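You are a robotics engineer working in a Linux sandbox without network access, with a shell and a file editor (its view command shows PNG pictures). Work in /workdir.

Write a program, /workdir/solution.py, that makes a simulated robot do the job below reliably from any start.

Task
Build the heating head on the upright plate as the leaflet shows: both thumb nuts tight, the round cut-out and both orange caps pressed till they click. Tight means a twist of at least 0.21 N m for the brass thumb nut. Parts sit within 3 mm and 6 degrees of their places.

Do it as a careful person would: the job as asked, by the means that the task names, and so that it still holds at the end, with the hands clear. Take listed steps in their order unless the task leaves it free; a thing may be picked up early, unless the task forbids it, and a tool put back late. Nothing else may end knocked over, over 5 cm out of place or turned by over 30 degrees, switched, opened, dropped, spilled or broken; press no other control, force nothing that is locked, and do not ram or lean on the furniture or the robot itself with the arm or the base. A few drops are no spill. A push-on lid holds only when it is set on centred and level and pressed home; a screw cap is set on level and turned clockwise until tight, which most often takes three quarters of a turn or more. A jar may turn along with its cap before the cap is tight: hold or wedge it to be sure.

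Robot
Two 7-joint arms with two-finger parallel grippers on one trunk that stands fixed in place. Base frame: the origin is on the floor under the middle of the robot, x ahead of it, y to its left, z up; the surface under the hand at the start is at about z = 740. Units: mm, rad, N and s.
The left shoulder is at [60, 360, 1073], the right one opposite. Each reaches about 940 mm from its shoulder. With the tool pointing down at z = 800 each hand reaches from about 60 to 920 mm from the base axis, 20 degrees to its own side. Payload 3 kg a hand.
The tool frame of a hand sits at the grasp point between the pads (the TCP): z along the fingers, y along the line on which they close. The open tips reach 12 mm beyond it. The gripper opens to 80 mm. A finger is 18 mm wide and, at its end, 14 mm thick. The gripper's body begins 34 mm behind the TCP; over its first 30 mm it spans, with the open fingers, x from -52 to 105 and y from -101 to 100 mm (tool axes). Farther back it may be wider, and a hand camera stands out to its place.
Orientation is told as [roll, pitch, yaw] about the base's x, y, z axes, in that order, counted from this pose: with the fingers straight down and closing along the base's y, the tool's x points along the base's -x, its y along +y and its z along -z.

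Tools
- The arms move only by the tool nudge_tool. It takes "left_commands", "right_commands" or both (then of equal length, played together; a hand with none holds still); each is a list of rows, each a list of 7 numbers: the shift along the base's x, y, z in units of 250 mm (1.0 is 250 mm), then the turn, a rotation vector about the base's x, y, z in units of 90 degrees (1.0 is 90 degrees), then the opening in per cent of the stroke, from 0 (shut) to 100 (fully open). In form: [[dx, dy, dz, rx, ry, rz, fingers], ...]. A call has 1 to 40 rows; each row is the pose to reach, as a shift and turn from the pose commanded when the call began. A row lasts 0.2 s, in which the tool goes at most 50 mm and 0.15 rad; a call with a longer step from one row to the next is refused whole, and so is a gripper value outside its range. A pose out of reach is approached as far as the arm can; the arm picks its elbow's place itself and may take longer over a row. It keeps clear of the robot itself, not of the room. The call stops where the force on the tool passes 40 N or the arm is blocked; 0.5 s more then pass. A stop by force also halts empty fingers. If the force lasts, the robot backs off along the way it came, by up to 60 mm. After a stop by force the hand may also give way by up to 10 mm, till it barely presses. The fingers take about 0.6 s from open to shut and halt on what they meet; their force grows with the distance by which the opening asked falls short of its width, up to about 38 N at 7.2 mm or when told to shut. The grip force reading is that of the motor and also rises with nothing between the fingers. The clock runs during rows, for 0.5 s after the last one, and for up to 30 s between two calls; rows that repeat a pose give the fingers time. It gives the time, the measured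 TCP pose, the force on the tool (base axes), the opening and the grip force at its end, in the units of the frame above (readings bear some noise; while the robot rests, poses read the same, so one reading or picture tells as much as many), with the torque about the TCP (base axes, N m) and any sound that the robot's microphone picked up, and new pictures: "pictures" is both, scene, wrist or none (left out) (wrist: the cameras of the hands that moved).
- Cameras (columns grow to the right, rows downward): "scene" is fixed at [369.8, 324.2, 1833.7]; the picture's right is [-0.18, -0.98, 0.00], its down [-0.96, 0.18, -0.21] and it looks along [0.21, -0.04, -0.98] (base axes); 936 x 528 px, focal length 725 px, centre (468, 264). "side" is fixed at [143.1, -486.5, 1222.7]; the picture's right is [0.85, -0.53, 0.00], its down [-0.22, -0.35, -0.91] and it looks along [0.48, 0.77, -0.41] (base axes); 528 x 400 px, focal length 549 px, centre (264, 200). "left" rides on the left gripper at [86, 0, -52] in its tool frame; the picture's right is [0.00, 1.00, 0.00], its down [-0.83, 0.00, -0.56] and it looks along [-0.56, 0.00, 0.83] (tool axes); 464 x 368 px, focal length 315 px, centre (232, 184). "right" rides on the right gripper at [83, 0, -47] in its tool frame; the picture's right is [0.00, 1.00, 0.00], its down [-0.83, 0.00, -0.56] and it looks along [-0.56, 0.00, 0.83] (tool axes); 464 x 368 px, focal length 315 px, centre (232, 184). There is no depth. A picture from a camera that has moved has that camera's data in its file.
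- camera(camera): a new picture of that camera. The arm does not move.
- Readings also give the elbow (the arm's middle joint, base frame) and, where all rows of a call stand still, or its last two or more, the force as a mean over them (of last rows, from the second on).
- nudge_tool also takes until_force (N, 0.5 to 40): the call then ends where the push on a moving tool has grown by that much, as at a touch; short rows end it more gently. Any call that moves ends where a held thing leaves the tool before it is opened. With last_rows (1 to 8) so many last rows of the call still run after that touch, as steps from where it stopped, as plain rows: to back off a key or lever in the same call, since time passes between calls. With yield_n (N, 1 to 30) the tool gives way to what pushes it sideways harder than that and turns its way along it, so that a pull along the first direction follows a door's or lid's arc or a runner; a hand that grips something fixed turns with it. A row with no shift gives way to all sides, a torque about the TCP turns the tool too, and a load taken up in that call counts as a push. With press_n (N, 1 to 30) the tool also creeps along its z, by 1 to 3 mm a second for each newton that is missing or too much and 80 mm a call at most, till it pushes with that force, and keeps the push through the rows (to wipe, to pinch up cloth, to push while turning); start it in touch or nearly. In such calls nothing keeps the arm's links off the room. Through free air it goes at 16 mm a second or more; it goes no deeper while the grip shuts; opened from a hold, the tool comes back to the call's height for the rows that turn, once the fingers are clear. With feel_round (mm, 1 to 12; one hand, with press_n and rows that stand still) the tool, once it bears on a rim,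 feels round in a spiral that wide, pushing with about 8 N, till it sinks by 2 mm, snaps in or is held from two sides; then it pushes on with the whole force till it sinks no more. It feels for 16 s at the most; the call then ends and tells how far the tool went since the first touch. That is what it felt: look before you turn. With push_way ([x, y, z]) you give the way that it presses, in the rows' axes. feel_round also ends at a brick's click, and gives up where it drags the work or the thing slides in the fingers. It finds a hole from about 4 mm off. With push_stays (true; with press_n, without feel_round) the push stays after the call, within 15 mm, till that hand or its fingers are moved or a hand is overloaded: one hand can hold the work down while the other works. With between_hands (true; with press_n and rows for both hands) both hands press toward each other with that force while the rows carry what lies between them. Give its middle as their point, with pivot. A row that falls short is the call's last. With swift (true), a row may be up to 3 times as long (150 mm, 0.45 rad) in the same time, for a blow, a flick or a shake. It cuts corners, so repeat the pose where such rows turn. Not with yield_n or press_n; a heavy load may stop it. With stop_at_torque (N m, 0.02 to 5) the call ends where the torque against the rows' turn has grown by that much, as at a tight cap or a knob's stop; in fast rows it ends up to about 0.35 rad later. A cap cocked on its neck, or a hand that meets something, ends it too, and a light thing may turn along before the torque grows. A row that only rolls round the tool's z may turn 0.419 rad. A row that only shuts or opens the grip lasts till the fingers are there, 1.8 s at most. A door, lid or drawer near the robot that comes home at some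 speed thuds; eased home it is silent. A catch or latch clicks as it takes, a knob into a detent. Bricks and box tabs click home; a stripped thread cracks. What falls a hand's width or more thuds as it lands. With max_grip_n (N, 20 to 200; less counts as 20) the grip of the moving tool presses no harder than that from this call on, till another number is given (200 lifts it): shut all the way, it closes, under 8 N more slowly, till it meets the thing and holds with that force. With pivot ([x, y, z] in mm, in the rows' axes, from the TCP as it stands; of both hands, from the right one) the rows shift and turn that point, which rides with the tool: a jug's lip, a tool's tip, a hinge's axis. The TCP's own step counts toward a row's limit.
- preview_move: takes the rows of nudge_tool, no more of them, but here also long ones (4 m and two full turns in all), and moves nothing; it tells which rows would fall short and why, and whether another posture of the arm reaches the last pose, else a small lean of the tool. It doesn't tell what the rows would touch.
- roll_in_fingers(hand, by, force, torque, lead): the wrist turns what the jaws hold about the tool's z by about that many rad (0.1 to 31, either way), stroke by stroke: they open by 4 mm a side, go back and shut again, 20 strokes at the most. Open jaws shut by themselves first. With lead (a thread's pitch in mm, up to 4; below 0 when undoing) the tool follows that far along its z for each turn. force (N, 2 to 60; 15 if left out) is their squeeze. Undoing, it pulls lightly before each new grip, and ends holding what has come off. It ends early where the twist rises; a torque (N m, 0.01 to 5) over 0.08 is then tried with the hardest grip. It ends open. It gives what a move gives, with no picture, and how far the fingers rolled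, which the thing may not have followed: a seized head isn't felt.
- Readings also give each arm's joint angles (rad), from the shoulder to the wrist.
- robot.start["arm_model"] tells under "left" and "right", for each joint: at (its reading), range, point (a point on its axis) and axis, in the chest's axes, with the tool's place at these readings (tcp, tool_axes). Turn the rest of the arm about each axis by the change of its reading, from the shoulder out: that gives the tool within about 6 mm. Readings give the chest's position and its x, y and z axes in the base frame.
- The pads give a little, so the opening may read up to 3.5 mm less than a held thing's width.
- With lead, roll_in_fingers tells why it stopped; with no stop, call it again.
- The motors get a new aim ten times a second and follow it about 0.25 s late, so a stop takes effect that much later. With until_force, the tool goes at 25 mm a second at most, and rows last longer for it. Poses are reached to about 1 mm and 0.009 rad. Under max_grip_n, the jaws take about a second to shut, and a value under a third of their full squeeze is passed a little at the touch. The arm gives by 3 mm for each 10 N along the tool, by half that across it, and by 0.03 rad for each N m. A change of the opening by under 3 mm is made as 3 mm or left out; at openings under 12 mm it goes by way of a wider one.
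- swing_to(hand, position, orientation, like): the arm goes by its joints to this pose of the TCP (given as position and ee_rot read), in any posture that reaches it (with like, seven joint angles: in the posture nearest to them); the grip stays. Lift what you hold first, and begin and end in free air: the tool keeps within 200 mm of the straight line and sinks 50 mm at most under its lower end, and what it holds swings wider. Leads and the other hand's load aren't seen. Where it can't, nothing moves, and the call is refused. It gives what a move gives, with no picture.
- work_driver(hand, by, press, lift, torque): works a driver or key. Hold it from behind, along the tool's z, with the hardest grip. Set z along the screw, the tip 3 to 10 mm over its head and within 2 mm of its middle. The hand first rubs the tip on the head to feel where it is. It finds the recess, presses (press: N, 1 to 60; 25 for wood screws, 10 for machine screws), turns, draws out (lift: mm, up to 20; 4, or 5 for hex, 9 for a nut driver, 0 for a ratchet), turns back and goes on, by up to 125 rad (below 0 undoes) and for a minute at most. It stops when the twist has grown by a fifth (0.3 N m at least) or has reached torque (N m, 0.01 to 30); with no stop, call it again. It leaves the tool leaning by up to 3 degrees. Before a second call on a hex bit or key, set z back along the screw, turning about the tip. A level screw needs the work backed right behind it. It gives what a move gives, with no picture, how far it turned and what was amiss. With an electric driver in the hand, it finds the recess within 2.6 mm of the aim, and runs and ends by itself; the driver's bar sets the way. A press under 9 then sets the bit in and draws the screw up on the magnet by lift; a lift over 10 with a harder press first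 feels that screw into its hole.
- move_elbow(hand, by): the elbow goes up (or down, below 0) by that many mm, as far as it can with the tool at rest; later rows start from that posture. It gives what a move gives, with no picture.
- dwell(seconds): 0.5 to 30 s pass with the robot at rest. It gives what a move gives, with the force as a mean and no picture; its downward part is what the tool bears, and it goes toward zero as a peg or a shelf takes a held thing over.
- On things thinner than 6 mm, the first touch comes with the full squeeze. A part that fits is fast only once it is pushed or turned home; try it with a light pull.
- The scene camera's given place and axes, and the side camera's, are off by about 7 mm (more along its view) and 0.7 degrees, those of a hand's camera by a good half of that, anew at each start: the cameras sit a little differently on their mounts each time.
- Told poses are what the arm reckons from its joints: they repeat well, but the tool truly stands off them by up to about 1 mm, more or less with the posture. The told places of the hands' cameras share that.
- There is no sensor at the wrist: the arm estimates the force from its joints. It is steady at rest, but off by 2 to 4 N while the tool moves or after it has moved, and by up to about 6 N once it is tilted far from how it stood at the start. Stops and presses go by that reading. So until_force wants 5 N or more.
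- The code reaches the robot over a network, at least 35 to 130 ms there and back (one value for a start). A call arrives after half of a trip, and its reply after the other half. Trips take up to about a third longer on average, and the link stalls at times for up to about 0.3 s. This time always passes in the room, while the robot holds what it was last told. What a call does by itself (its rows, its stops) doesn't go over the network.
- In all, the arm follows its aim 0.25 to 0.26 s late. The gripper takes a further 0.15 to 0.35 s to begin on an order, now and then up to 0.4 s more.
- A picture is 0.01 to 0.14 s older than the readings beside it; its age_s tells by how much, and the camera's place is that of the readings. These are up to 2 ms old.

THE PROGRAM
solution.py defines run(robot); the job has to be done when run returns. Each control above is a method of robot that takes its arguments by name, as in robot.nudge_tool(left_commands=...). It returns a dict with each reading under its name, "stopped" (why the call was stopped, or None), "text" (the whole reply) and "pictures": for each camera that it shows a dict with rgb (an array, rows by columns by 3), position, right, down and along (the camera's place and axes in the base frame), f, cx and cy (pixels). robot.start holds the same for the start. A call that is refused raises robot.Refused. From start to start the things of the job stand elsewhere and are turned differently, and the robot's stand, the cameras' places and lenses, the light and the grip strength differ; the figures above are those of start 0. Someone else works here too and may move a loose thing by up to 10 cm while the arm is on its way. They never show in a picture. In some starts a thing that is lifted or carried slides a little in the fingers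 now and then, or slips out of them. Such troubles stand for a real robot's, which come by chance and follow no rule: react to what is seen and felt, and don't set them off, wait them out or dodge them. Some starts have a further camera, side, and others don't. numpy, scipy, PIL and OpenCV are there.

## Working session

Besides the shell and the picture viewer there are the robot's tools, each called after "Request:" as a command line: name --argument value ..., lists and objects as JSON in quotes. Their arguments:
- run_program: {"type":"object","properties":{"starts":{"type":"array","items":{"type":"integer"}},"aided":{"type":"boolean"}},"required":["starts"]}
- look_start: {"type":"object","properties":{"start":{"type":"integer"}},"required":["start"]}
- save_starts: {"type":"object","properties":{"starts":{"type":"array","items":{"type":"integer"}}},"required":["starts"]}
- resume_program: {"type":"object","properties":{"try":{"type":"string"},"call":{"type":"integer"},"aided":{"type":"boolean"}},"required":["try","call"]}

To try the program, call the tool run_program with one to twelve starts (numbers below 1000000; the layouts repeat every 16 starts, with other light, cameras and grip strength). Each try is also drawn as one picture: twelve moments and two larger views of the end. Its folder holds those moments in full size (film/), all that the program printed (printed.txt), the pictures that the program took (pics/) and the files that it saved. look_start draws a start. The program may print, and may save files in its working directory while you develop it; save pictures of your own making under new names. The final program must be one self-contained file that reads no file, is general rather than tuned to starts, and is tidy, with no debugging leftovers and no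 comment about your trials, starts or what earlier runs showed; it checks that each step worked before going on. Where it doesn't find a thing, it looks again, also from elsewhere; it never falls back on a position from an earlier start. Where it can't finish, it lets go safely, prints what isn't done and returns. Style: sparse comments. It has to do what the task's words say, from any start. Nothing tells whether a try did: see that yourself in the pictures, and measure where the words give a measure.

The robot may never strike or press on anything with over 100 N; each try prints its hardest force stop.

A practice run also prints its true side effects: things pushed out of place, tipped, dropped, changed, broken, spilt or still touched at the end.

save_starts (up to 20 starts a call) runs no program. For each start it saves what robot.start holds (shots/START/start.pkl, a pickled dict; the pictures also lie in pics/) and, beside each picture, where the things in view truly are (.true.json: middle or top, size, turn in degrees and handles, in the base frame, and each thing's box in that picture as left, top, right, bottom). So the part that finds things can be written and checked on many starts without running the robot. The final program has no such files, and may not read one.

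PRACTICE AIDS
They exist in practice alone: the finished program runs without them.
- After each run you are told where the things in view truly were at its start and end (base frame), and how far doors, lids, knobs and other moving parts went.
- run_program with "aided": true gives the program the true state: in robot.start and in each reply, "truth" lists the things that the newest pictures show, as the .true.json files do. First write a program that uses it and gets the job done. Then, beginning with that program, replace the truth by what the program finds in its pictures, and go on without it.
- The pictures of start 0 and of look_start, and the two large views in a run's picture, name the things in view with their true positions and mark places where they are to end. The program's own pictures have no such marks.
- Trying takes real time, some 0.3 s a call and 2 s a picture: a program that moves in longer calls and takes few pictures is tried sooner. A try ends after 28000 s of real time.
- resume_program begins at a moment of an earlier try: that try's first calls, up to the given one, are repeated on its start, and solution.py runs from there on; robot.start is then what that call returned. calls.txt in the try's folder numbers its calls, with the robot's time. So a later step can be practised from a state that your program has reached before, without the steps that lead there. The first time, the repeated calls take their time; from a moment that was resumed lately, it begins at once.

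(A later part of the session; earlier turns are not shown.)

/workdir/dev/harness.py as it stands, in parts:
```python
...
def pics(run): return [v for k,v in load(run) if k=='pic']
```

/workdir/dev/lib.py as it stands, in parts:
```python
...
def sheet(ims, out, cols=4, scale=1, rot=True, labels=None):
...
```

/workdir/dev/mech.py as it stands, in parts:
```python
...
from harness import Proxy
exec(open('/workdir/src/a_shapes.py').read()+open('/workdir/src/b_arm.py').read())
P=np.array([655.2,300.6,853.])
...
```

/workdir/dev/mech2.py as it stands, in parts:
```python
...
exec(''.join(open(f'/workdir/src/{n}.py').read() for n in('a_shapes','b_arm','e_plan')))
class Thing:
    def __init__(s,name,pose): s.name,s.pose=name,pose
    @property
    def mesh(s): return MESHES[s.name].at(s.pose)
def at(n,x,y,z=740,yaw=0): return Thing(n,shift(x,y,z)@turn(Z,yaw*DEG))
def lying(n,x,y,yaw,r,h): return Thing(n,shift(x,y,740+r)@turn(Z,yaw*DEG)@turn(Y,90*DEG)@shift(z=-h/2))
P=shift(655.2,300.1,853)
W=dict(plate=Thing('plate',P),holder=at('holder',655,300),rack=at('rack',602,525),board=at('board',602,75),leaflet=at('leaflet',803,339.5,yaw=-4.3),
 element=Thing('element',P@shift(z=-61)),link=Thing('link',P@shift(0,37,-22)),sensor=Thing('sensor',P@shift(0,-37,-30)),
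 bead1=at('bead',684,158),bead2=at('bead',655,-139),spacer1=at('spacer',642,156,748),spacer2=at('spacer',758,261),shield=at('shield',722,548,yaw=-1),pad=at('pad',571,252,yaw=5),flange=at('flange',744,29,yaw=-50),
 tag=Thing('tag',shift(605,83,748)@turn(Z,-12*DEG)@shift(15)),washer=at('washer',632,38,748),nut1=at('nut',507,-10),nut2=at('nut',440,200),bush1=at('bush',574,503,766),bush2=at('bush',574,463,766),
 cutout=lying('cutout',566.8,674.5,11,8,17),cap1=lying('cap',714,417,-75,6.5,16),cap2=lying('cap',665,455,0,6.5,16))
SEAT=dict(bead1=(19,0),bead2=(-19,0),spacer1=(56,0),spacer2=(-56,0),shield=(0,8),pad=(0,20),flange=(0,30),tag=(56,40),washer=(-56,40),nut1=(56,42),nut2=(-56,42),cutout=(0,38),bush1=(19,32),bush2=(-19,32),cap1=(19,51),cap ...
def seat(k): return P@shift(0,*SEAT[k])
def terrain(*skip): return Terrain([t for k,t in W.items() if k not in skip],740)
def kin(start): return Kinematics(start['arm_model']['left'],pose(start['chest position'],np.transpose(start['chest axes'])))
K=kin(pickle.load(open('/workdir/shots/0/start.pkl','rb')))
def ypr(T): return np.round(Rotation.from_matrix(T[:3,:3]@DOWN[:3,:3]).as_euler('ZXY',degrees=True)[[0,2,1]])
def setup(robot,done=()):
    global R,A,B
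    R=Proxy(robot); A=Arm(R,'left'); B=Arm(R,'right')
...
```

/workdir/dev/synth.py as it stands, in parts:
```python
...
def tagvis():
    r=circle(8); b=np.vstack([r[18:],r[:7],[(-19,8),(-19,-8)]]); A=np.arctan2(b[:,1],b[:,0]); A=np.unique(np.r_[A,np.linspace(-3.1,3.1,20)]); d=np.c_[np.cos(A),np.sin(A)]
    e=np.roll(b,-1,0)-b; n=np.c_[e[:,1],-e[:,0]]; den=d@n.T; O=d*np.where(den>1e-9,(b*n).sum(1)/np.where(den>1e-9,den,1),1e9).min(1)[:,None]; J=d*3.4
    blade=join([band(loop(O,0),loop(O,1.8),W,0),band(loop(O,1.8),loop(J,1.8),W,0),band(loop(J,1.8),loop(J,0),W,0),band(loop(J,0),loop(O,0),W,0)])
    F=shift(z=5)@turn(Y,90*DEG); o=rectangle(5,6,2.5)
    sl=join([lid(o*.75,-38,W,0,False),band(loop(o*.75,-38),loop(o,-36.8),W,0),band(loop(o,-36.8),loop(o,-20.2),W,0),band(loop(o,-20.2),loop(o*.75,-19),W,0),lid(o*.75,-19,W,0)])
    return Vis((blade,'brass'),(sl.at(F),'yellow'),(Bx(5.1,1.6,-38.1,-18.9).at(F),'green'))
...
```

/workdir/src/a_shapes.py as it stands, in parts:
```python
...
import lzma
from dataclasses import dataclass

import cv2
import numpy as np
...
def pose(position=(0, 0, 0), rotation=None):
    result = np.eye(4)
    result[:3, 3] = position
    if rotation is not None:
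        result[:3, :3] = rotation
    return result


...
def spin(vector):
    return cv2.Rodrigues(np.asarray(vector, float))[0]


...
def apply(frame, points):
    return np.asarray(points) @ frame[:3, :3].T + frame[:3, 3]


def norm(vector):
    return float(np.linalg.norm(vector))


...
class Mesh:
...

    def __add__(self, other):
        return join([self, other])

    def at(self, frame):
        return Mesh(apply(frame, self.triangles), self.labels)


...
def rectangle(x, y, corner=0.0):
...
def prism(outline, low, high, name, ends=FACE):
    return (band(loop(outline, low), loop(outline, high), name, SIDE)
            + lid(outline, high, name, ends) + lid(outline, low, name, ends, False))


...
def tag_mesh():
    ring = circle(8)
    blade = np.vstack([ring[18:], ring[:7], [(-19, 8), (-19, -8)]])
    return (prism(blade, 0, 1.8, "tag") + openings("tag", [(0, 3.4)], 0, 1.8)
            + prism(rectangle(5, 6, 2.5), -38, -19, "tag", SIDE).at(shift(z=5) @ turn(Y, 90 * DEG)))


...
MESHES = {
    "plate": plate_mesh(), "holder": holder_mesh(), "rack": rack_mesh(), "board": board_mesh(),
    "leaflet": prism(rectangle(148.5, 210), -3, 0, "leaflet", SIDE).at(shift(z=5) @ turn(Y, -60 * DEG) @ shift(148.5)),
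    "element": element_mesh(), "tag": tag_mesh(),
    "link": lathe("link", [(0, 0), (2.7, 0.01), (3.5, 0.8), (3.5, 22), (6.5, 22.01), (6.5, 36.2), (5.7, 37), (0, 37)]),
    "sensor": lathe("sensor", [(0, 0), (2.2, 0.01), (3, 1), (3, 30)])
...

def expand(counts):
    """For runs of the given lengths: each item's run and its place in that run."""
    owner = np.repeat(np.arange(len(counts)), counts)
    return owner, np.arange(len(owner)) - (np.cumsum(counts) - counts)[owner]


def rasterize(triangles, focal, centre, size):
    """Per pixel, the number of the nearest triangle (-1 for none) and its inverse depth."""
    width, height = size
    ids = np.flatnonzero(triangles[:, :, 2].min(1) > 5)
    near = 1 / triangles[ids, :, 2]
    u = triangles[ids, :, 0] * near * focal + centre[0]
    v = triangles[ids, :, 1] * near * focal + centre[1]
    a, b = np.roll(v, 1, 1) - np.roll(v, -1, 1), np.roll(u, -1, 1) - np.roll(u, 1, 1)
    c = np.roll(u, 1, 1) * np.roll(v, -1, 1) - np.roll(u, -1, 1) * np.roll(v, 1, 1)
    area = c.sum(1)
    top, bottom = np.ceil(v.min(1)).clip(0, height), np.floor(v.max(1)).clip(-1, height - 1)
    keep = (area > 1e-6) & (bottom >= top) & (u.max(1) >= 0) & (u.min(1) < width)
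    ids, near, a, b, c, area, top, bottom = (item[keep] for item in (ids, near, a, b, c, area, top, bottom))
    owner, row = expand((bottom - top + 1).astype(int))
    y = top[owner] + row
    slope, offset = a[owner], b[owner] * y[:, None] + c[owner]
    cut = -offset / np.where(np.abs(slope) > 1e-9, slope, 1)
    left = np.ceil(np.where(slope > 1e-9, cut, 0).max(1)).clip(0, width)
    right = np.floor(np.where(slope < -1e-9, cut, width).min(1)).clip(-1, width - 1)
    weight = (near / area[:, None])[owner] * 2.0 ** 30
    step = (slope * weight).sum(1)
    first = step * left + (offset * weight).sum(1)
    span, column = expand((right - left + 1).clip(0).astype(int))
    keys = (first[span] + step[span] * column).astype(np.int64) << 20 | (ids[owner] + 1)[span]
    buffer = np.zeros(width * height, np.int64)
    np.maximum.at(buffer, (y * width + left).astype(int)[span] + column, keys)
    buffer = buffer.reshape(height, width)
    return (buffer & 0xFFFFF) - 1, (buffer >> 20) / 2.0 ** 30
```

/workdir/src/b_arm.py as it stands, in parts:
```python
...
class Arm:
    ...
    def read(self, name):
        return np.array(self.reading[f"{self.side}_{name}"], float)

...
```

View /workdir/v/a.png

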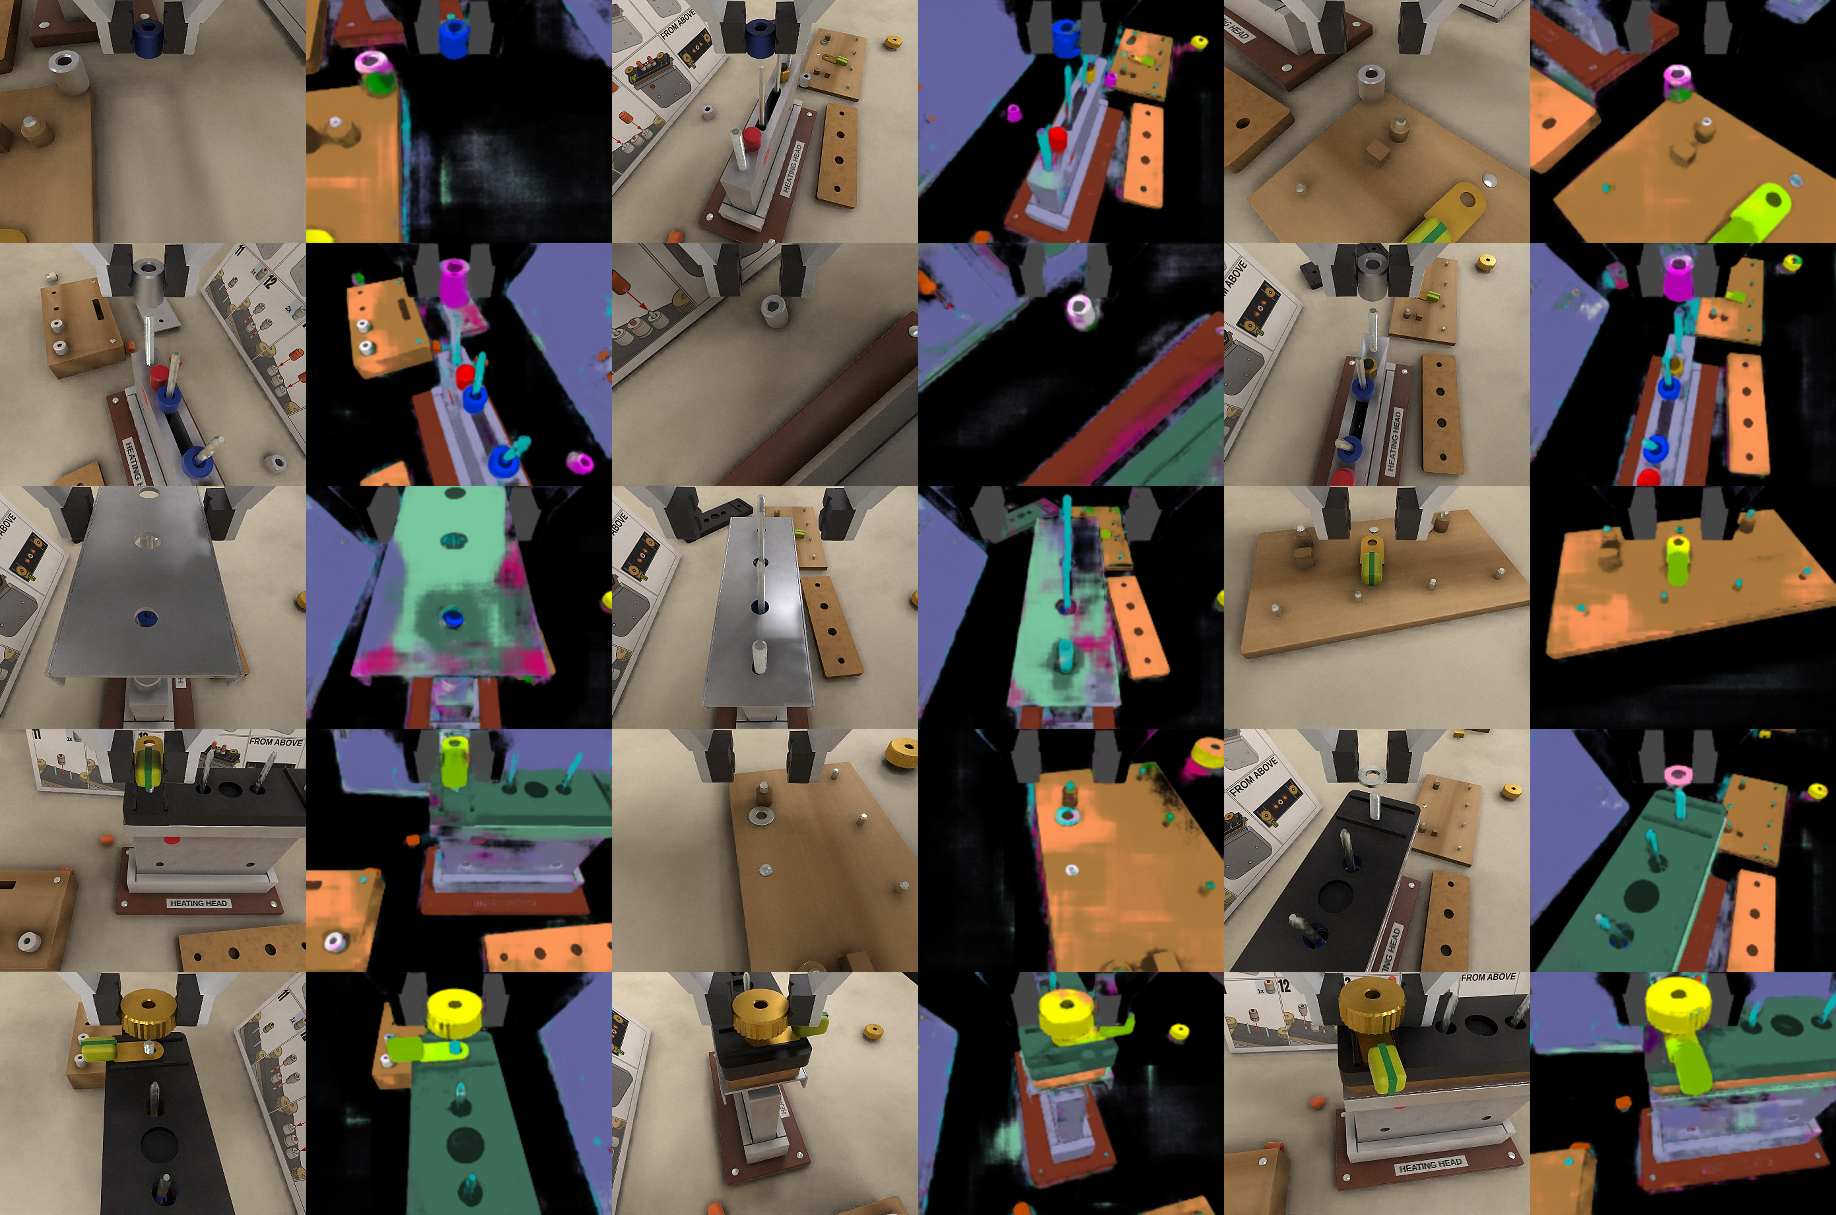

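```bash
cd /workdir; pkill -f "synth.py gen"; python3 - <<'E'
s=open('/workdir/src/a_shapes.py').read()
a=s.index("def rasterize"); 
s=s[:a]+'''def rasterize(triangles, focal, centre, size):
    """Per pixel, the number of the nearest triangle (-1 for none) and its inverse depth."""
    width, height = size
    u, v, w = (triangles @ np.array([[focal, 0, 0], [0, focal, 0], [*centre, 1]])).T
    ahead, rows = w.min(0) > 1, v / np.maximum(w, 1)
    top = np.where(ahead, np.ceil(rows.min(0)), 0).clip(0, height)
    bottom = np.where(ahead, np.floor(rows.max(0)), height).clip(-1, height - 1)
    ids = np.flatnonzero((bottom >= top) & (w.max(0) > 1) & (u.max(0) >= 0) & ((u - width * w).min(0) < 0))
    u, v, w = u[:, ids], v[:, ids], w[:, ids]
    i, j = [1, 2, 0], [2, 0, 1]
    a, b, c = v[i] * w[j] - w[i] * v[j], w[i] * u[j] - u[i] * w[j], u[i] * v[j] - v[i] * u[j]
    volume = (c * w).sum(0)
    owner, row = expand(np.where(volume > 1e-3, bottom[ids] - top[ids] + 1, 0).astype(int))
    y = top[ids][owner] + row
    slope, offset = np.where(a == 0, 1e-12, a)[:, owner], b[:, owner] * y + c[:, owner]
    cut = -offset / slope
    left = np.ceil(np.where(slope > 0, cut, 0).max(0) - 1e-6).clip(0, width)
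    right = np.floor(np.where(slope < 0, cut, width).min(0) + 1e-6).clip(-1, width - 1)
    step = slope.sum(0) / volume[owner] * 2.0 ** 30
    first = step * left + offset.sum(0) / volume[owner] * 2.0 ** 30
    span, column = expand((right - left + 1).clip(0).astype(int))
    keys = (first[span] + step[span] * column).astype(np.int64) << 20 | (ids[owner] + 1)[span]
    buffer = np.zeros(width * height, np.int64)
    np.maximum.at(buffer, (y * width + left).astype(int)[span] + column, keys)
    buffer = buffer.reshape(height, width)
    return (buffer & 0xFFFFF) - 1, (buffer >> 20) / 2.0 ** 30
'''
s=s.replace('''    def __add__(self, other):''','''    @cached_property
    def corners(self):
        """The corners of the box round it."""
        return np.array(list(itertools.product(*zip(self.triangles.min((0, 1)), self.triangles.max((0, 1))))))

    @cached_property
    def samples(self):
        """Some points spread evenly over it, and their classes."""
        points = (np.array([(6, 1, 1), (1, 6, 1), (1, 1, 6)]) / 8 @ self.triangles).reshape(-1, 3)
        chosen, distances = [0], np.full(len(points), np.inf)
        while len(chosen) < 50:
            distances = np.minimum(distances, np.linalg.norm(points - points[chosen[-1]], axis=1))
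            chosen.append(distances.argmax())
        return points[chosen], self.labels[np.array(chosen) // 3] // 3

    def __add__(self, other):''')
s=s.replace("from dataclasses import dataclass\n","from dataclasses import dataclass\nfrom functools import cache, cached_property\n")
s=s.replace("prism(rectangle(5, 6, 2.5), -38","prism(rectangle(5, 7.8, 2.5), -38")
s=s.replace('''def expand(counts):''','''class Thing:
    """A shape at a pose in the base frame or, while it is held, in the tool frame."""

    def __init__(self, name, frame, held=False, shape=None):
        self.name, self.pose, self.held, self.shape = name, frame, held, shape or MESHES[name]

    @property
    def mesh(self):
        return self.shape.at(self.pose)

    @property
    def centre(self):
        return apply(self.pose, self.shape.corners.mean(0))

    def move(self, twist):
        """Shifts it by the first three numbers and turns it about its centre by the last three."""
        self.pose = pose(self.centre + twist[:3], spin(twist[3:])) @ pose(-self.centre) @ self.pose


def expand(counts):''')
open('/workdir/src/a_shapes.py','w').write(s)
s=open('/workdir/dev/synth.py').read()
s=s.replace("o=rectangle(5,6,2.5)","o=rectangle(5,7.8,2.5)")
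open('/workdir/dev/synth.py','w').write(s)
E
grep -n "WIDTH=" dev/synth.py | cut -c1-400; grep -n "finger" dev/synth.py | cut -c1-330 | head; cd dev; python3 - <<'E'
from harness import *
from lib import sheet
P={p['n']:p for p in pics('013')}; Q={p['n']:p for p in pics('015')}; S=pics('011_start24')
sheet([Q[76]['rgb'][200:,150:410],Q[92]['rgb'][140:,120:380],P[161]['rgb'][200:,102:362],S[20]['rgb'][240:,20:280],S[22]['rgb'][240:,102:362],S[24]['rgb'][240:,102:362]],'../v/a.png',cols=3,scale=2.4)
E
```

```text
121:WIDTH=dict(element=42,link=13,sensor=12.5,bead=15,spacer=16,shield=53,pad=44,flange=50,tag=12,washer=15.8,nut=28,cutout=16,bush=15,cap=13)
10: finger=((185,186,188),0,.05,.04,None),blue=((30,52,130),0,.15,.10,None),orange=((210,90,38),0,.08,.07,None),red=((185,30,36),0,.08,.08,None),button=((135,22,24),0,.08,.08,None),
82:def fingervis(r):
93:    return Vis((pad,'rubber'),(tip+body,'finger'),crease=1),Mesh(pad.triangles,label('rubber',0))+tip+body
94:for i in range(12): VIS[f'finger{i}'],LAB[f'finger{i}']=fingervis(r0); LAB[f'finger{i}'].labels=np.where(LAB[f'finger{i}'].labels<3,0,LAB[f'finger{i}'].labels)
208:    fn=f'finger{r.integers(12)}'; I+=[(fn,H@shift(y=width/2)),(fn,H@turn(Z,np.pi)@shift(y=width/2))]
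229:            q=k[o==i]; n,A,_=I[i]; A=inverse(A@shift(z=5)@turn(Y,-60*DEG) if n=='leaflet' else A); L[q]=apply(A,Pw[q]); isf[q]=n.startswith('finger')
```

View /workdir/v/a.png

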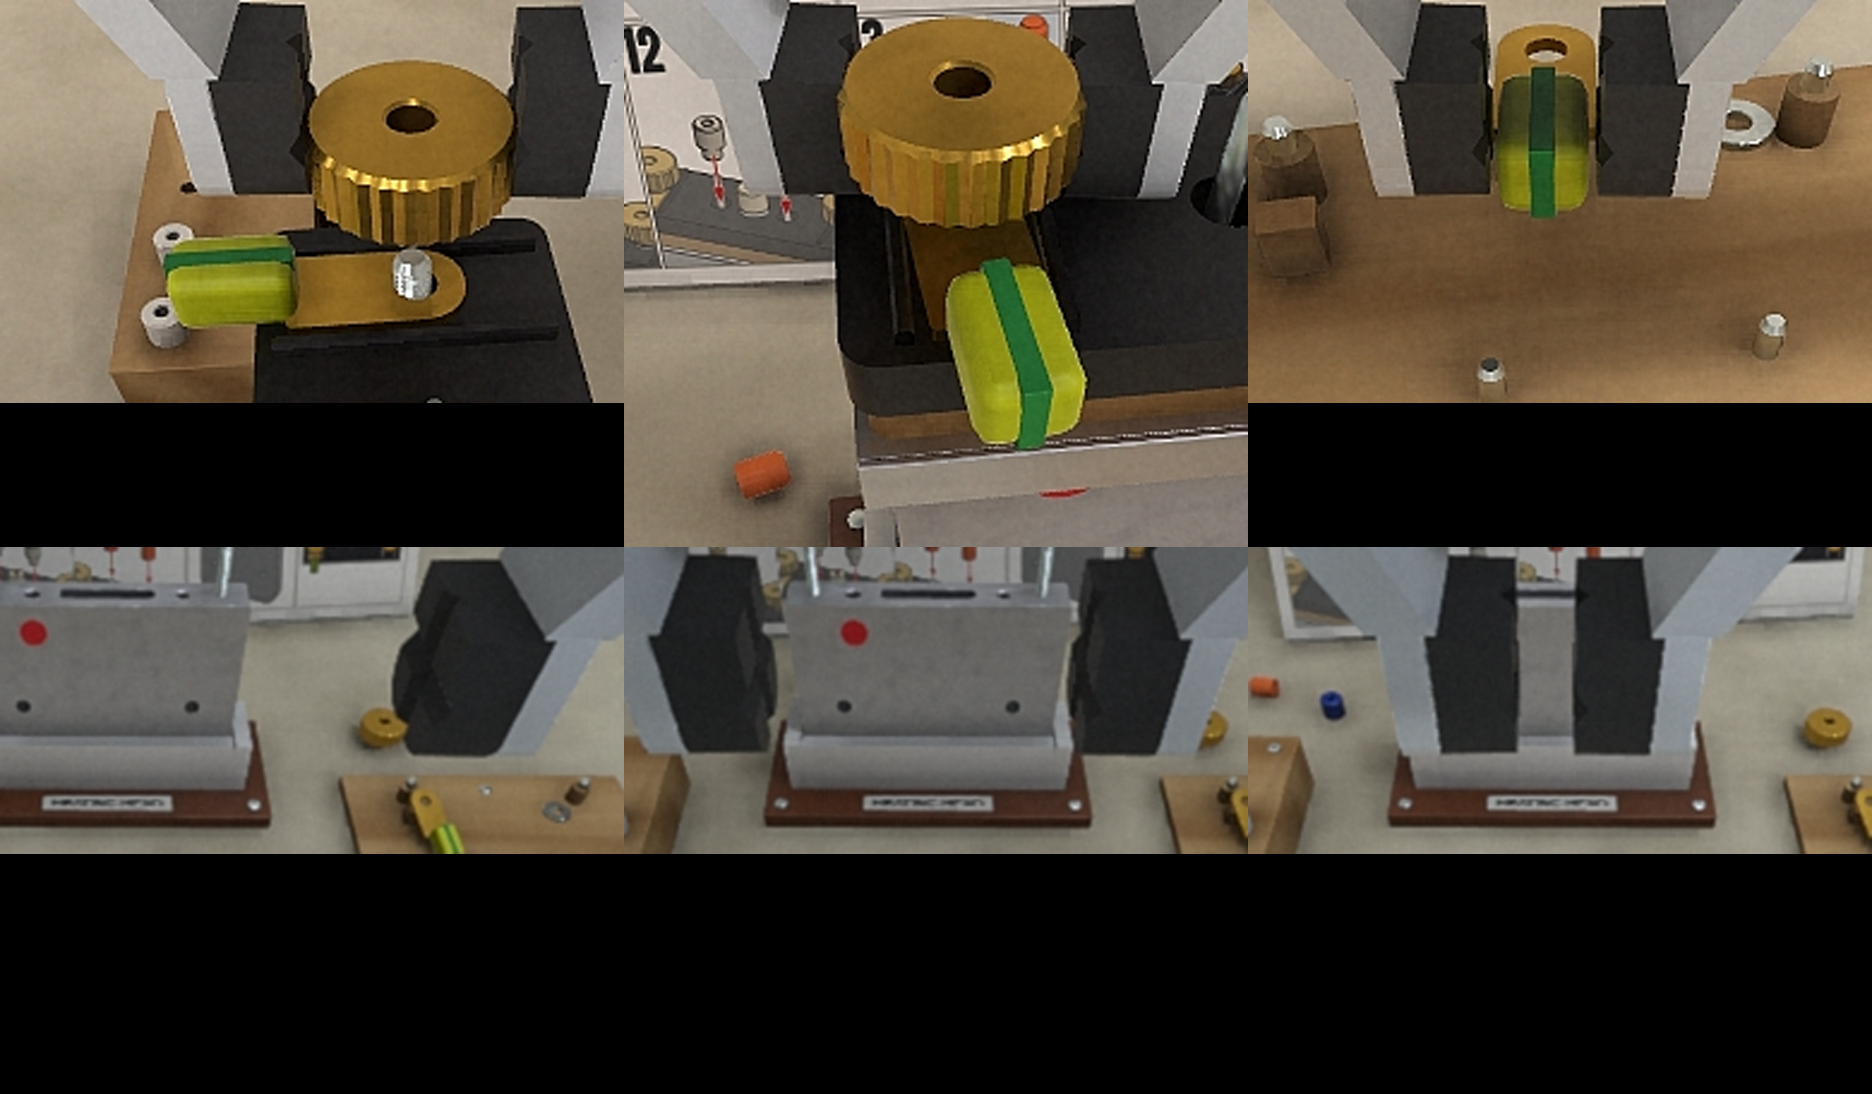

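```bash
cd /workdir && ls && ls src dev data | head -100
```

```text
data
dev
lib0.py
mont.py
pics
runs
shots
solution.py
src
start0
v
data:
syn_11_0.pkl
syn_11_1.pkl
syn_11_10.pkl
syn_11_11.pkl
syn_11_12.pkl
syn_11_13.pkl
syn_11_14.pkl
syn_11_15.pkl
syn_11_16.pkl
syn_11_17.pkl
syn_11_18.pkl
syn_11_19.pkl
syn_11_2.pkl
syn_11_20.pkl
syn_11_21.pkl
syn_11_22.pkl
syn_11_23.pkl
syn_11_24.pkl
syn_11_25.pkl
syn_11_26.pkl
syn_11_27.pkl
syn_11_28.pkl
syn_11_29.pkl
syn_11_3.pkl
syn_11_30.pkl
syn_11_31.pkl
syn_11_32.pkl
syn_11_33.pkl
syn_11_34.pkl
syn_11_35.pkl
syn_11_36.pkl
syn_11_37.pkl
syn_11_38.pkl
syn_11_39.pkl
syn_11_4.pkl
syn_11_5.pkl
syn_11_6.pkl
syn_11_7.pkl
syn_11_8.pkl
syn_11_9.pkl
syn_12_0.pkl
syn_12_1.pkl

dev:
__pycache__
ba.py
dims.py
geo.py
harness.py
leaflet.png
lg
lib.py
mech.py
mech2.py
n1.pkl
net.py
ovl.py
seg.py
show.py
synth.py
t0.002.pkl
t0.003.pkl
t0.006.pkl
t0.008.pkl
t1.py
t2.py
tex.py

src:
a_shapes.py
b_arm.py
e_plan.py
```

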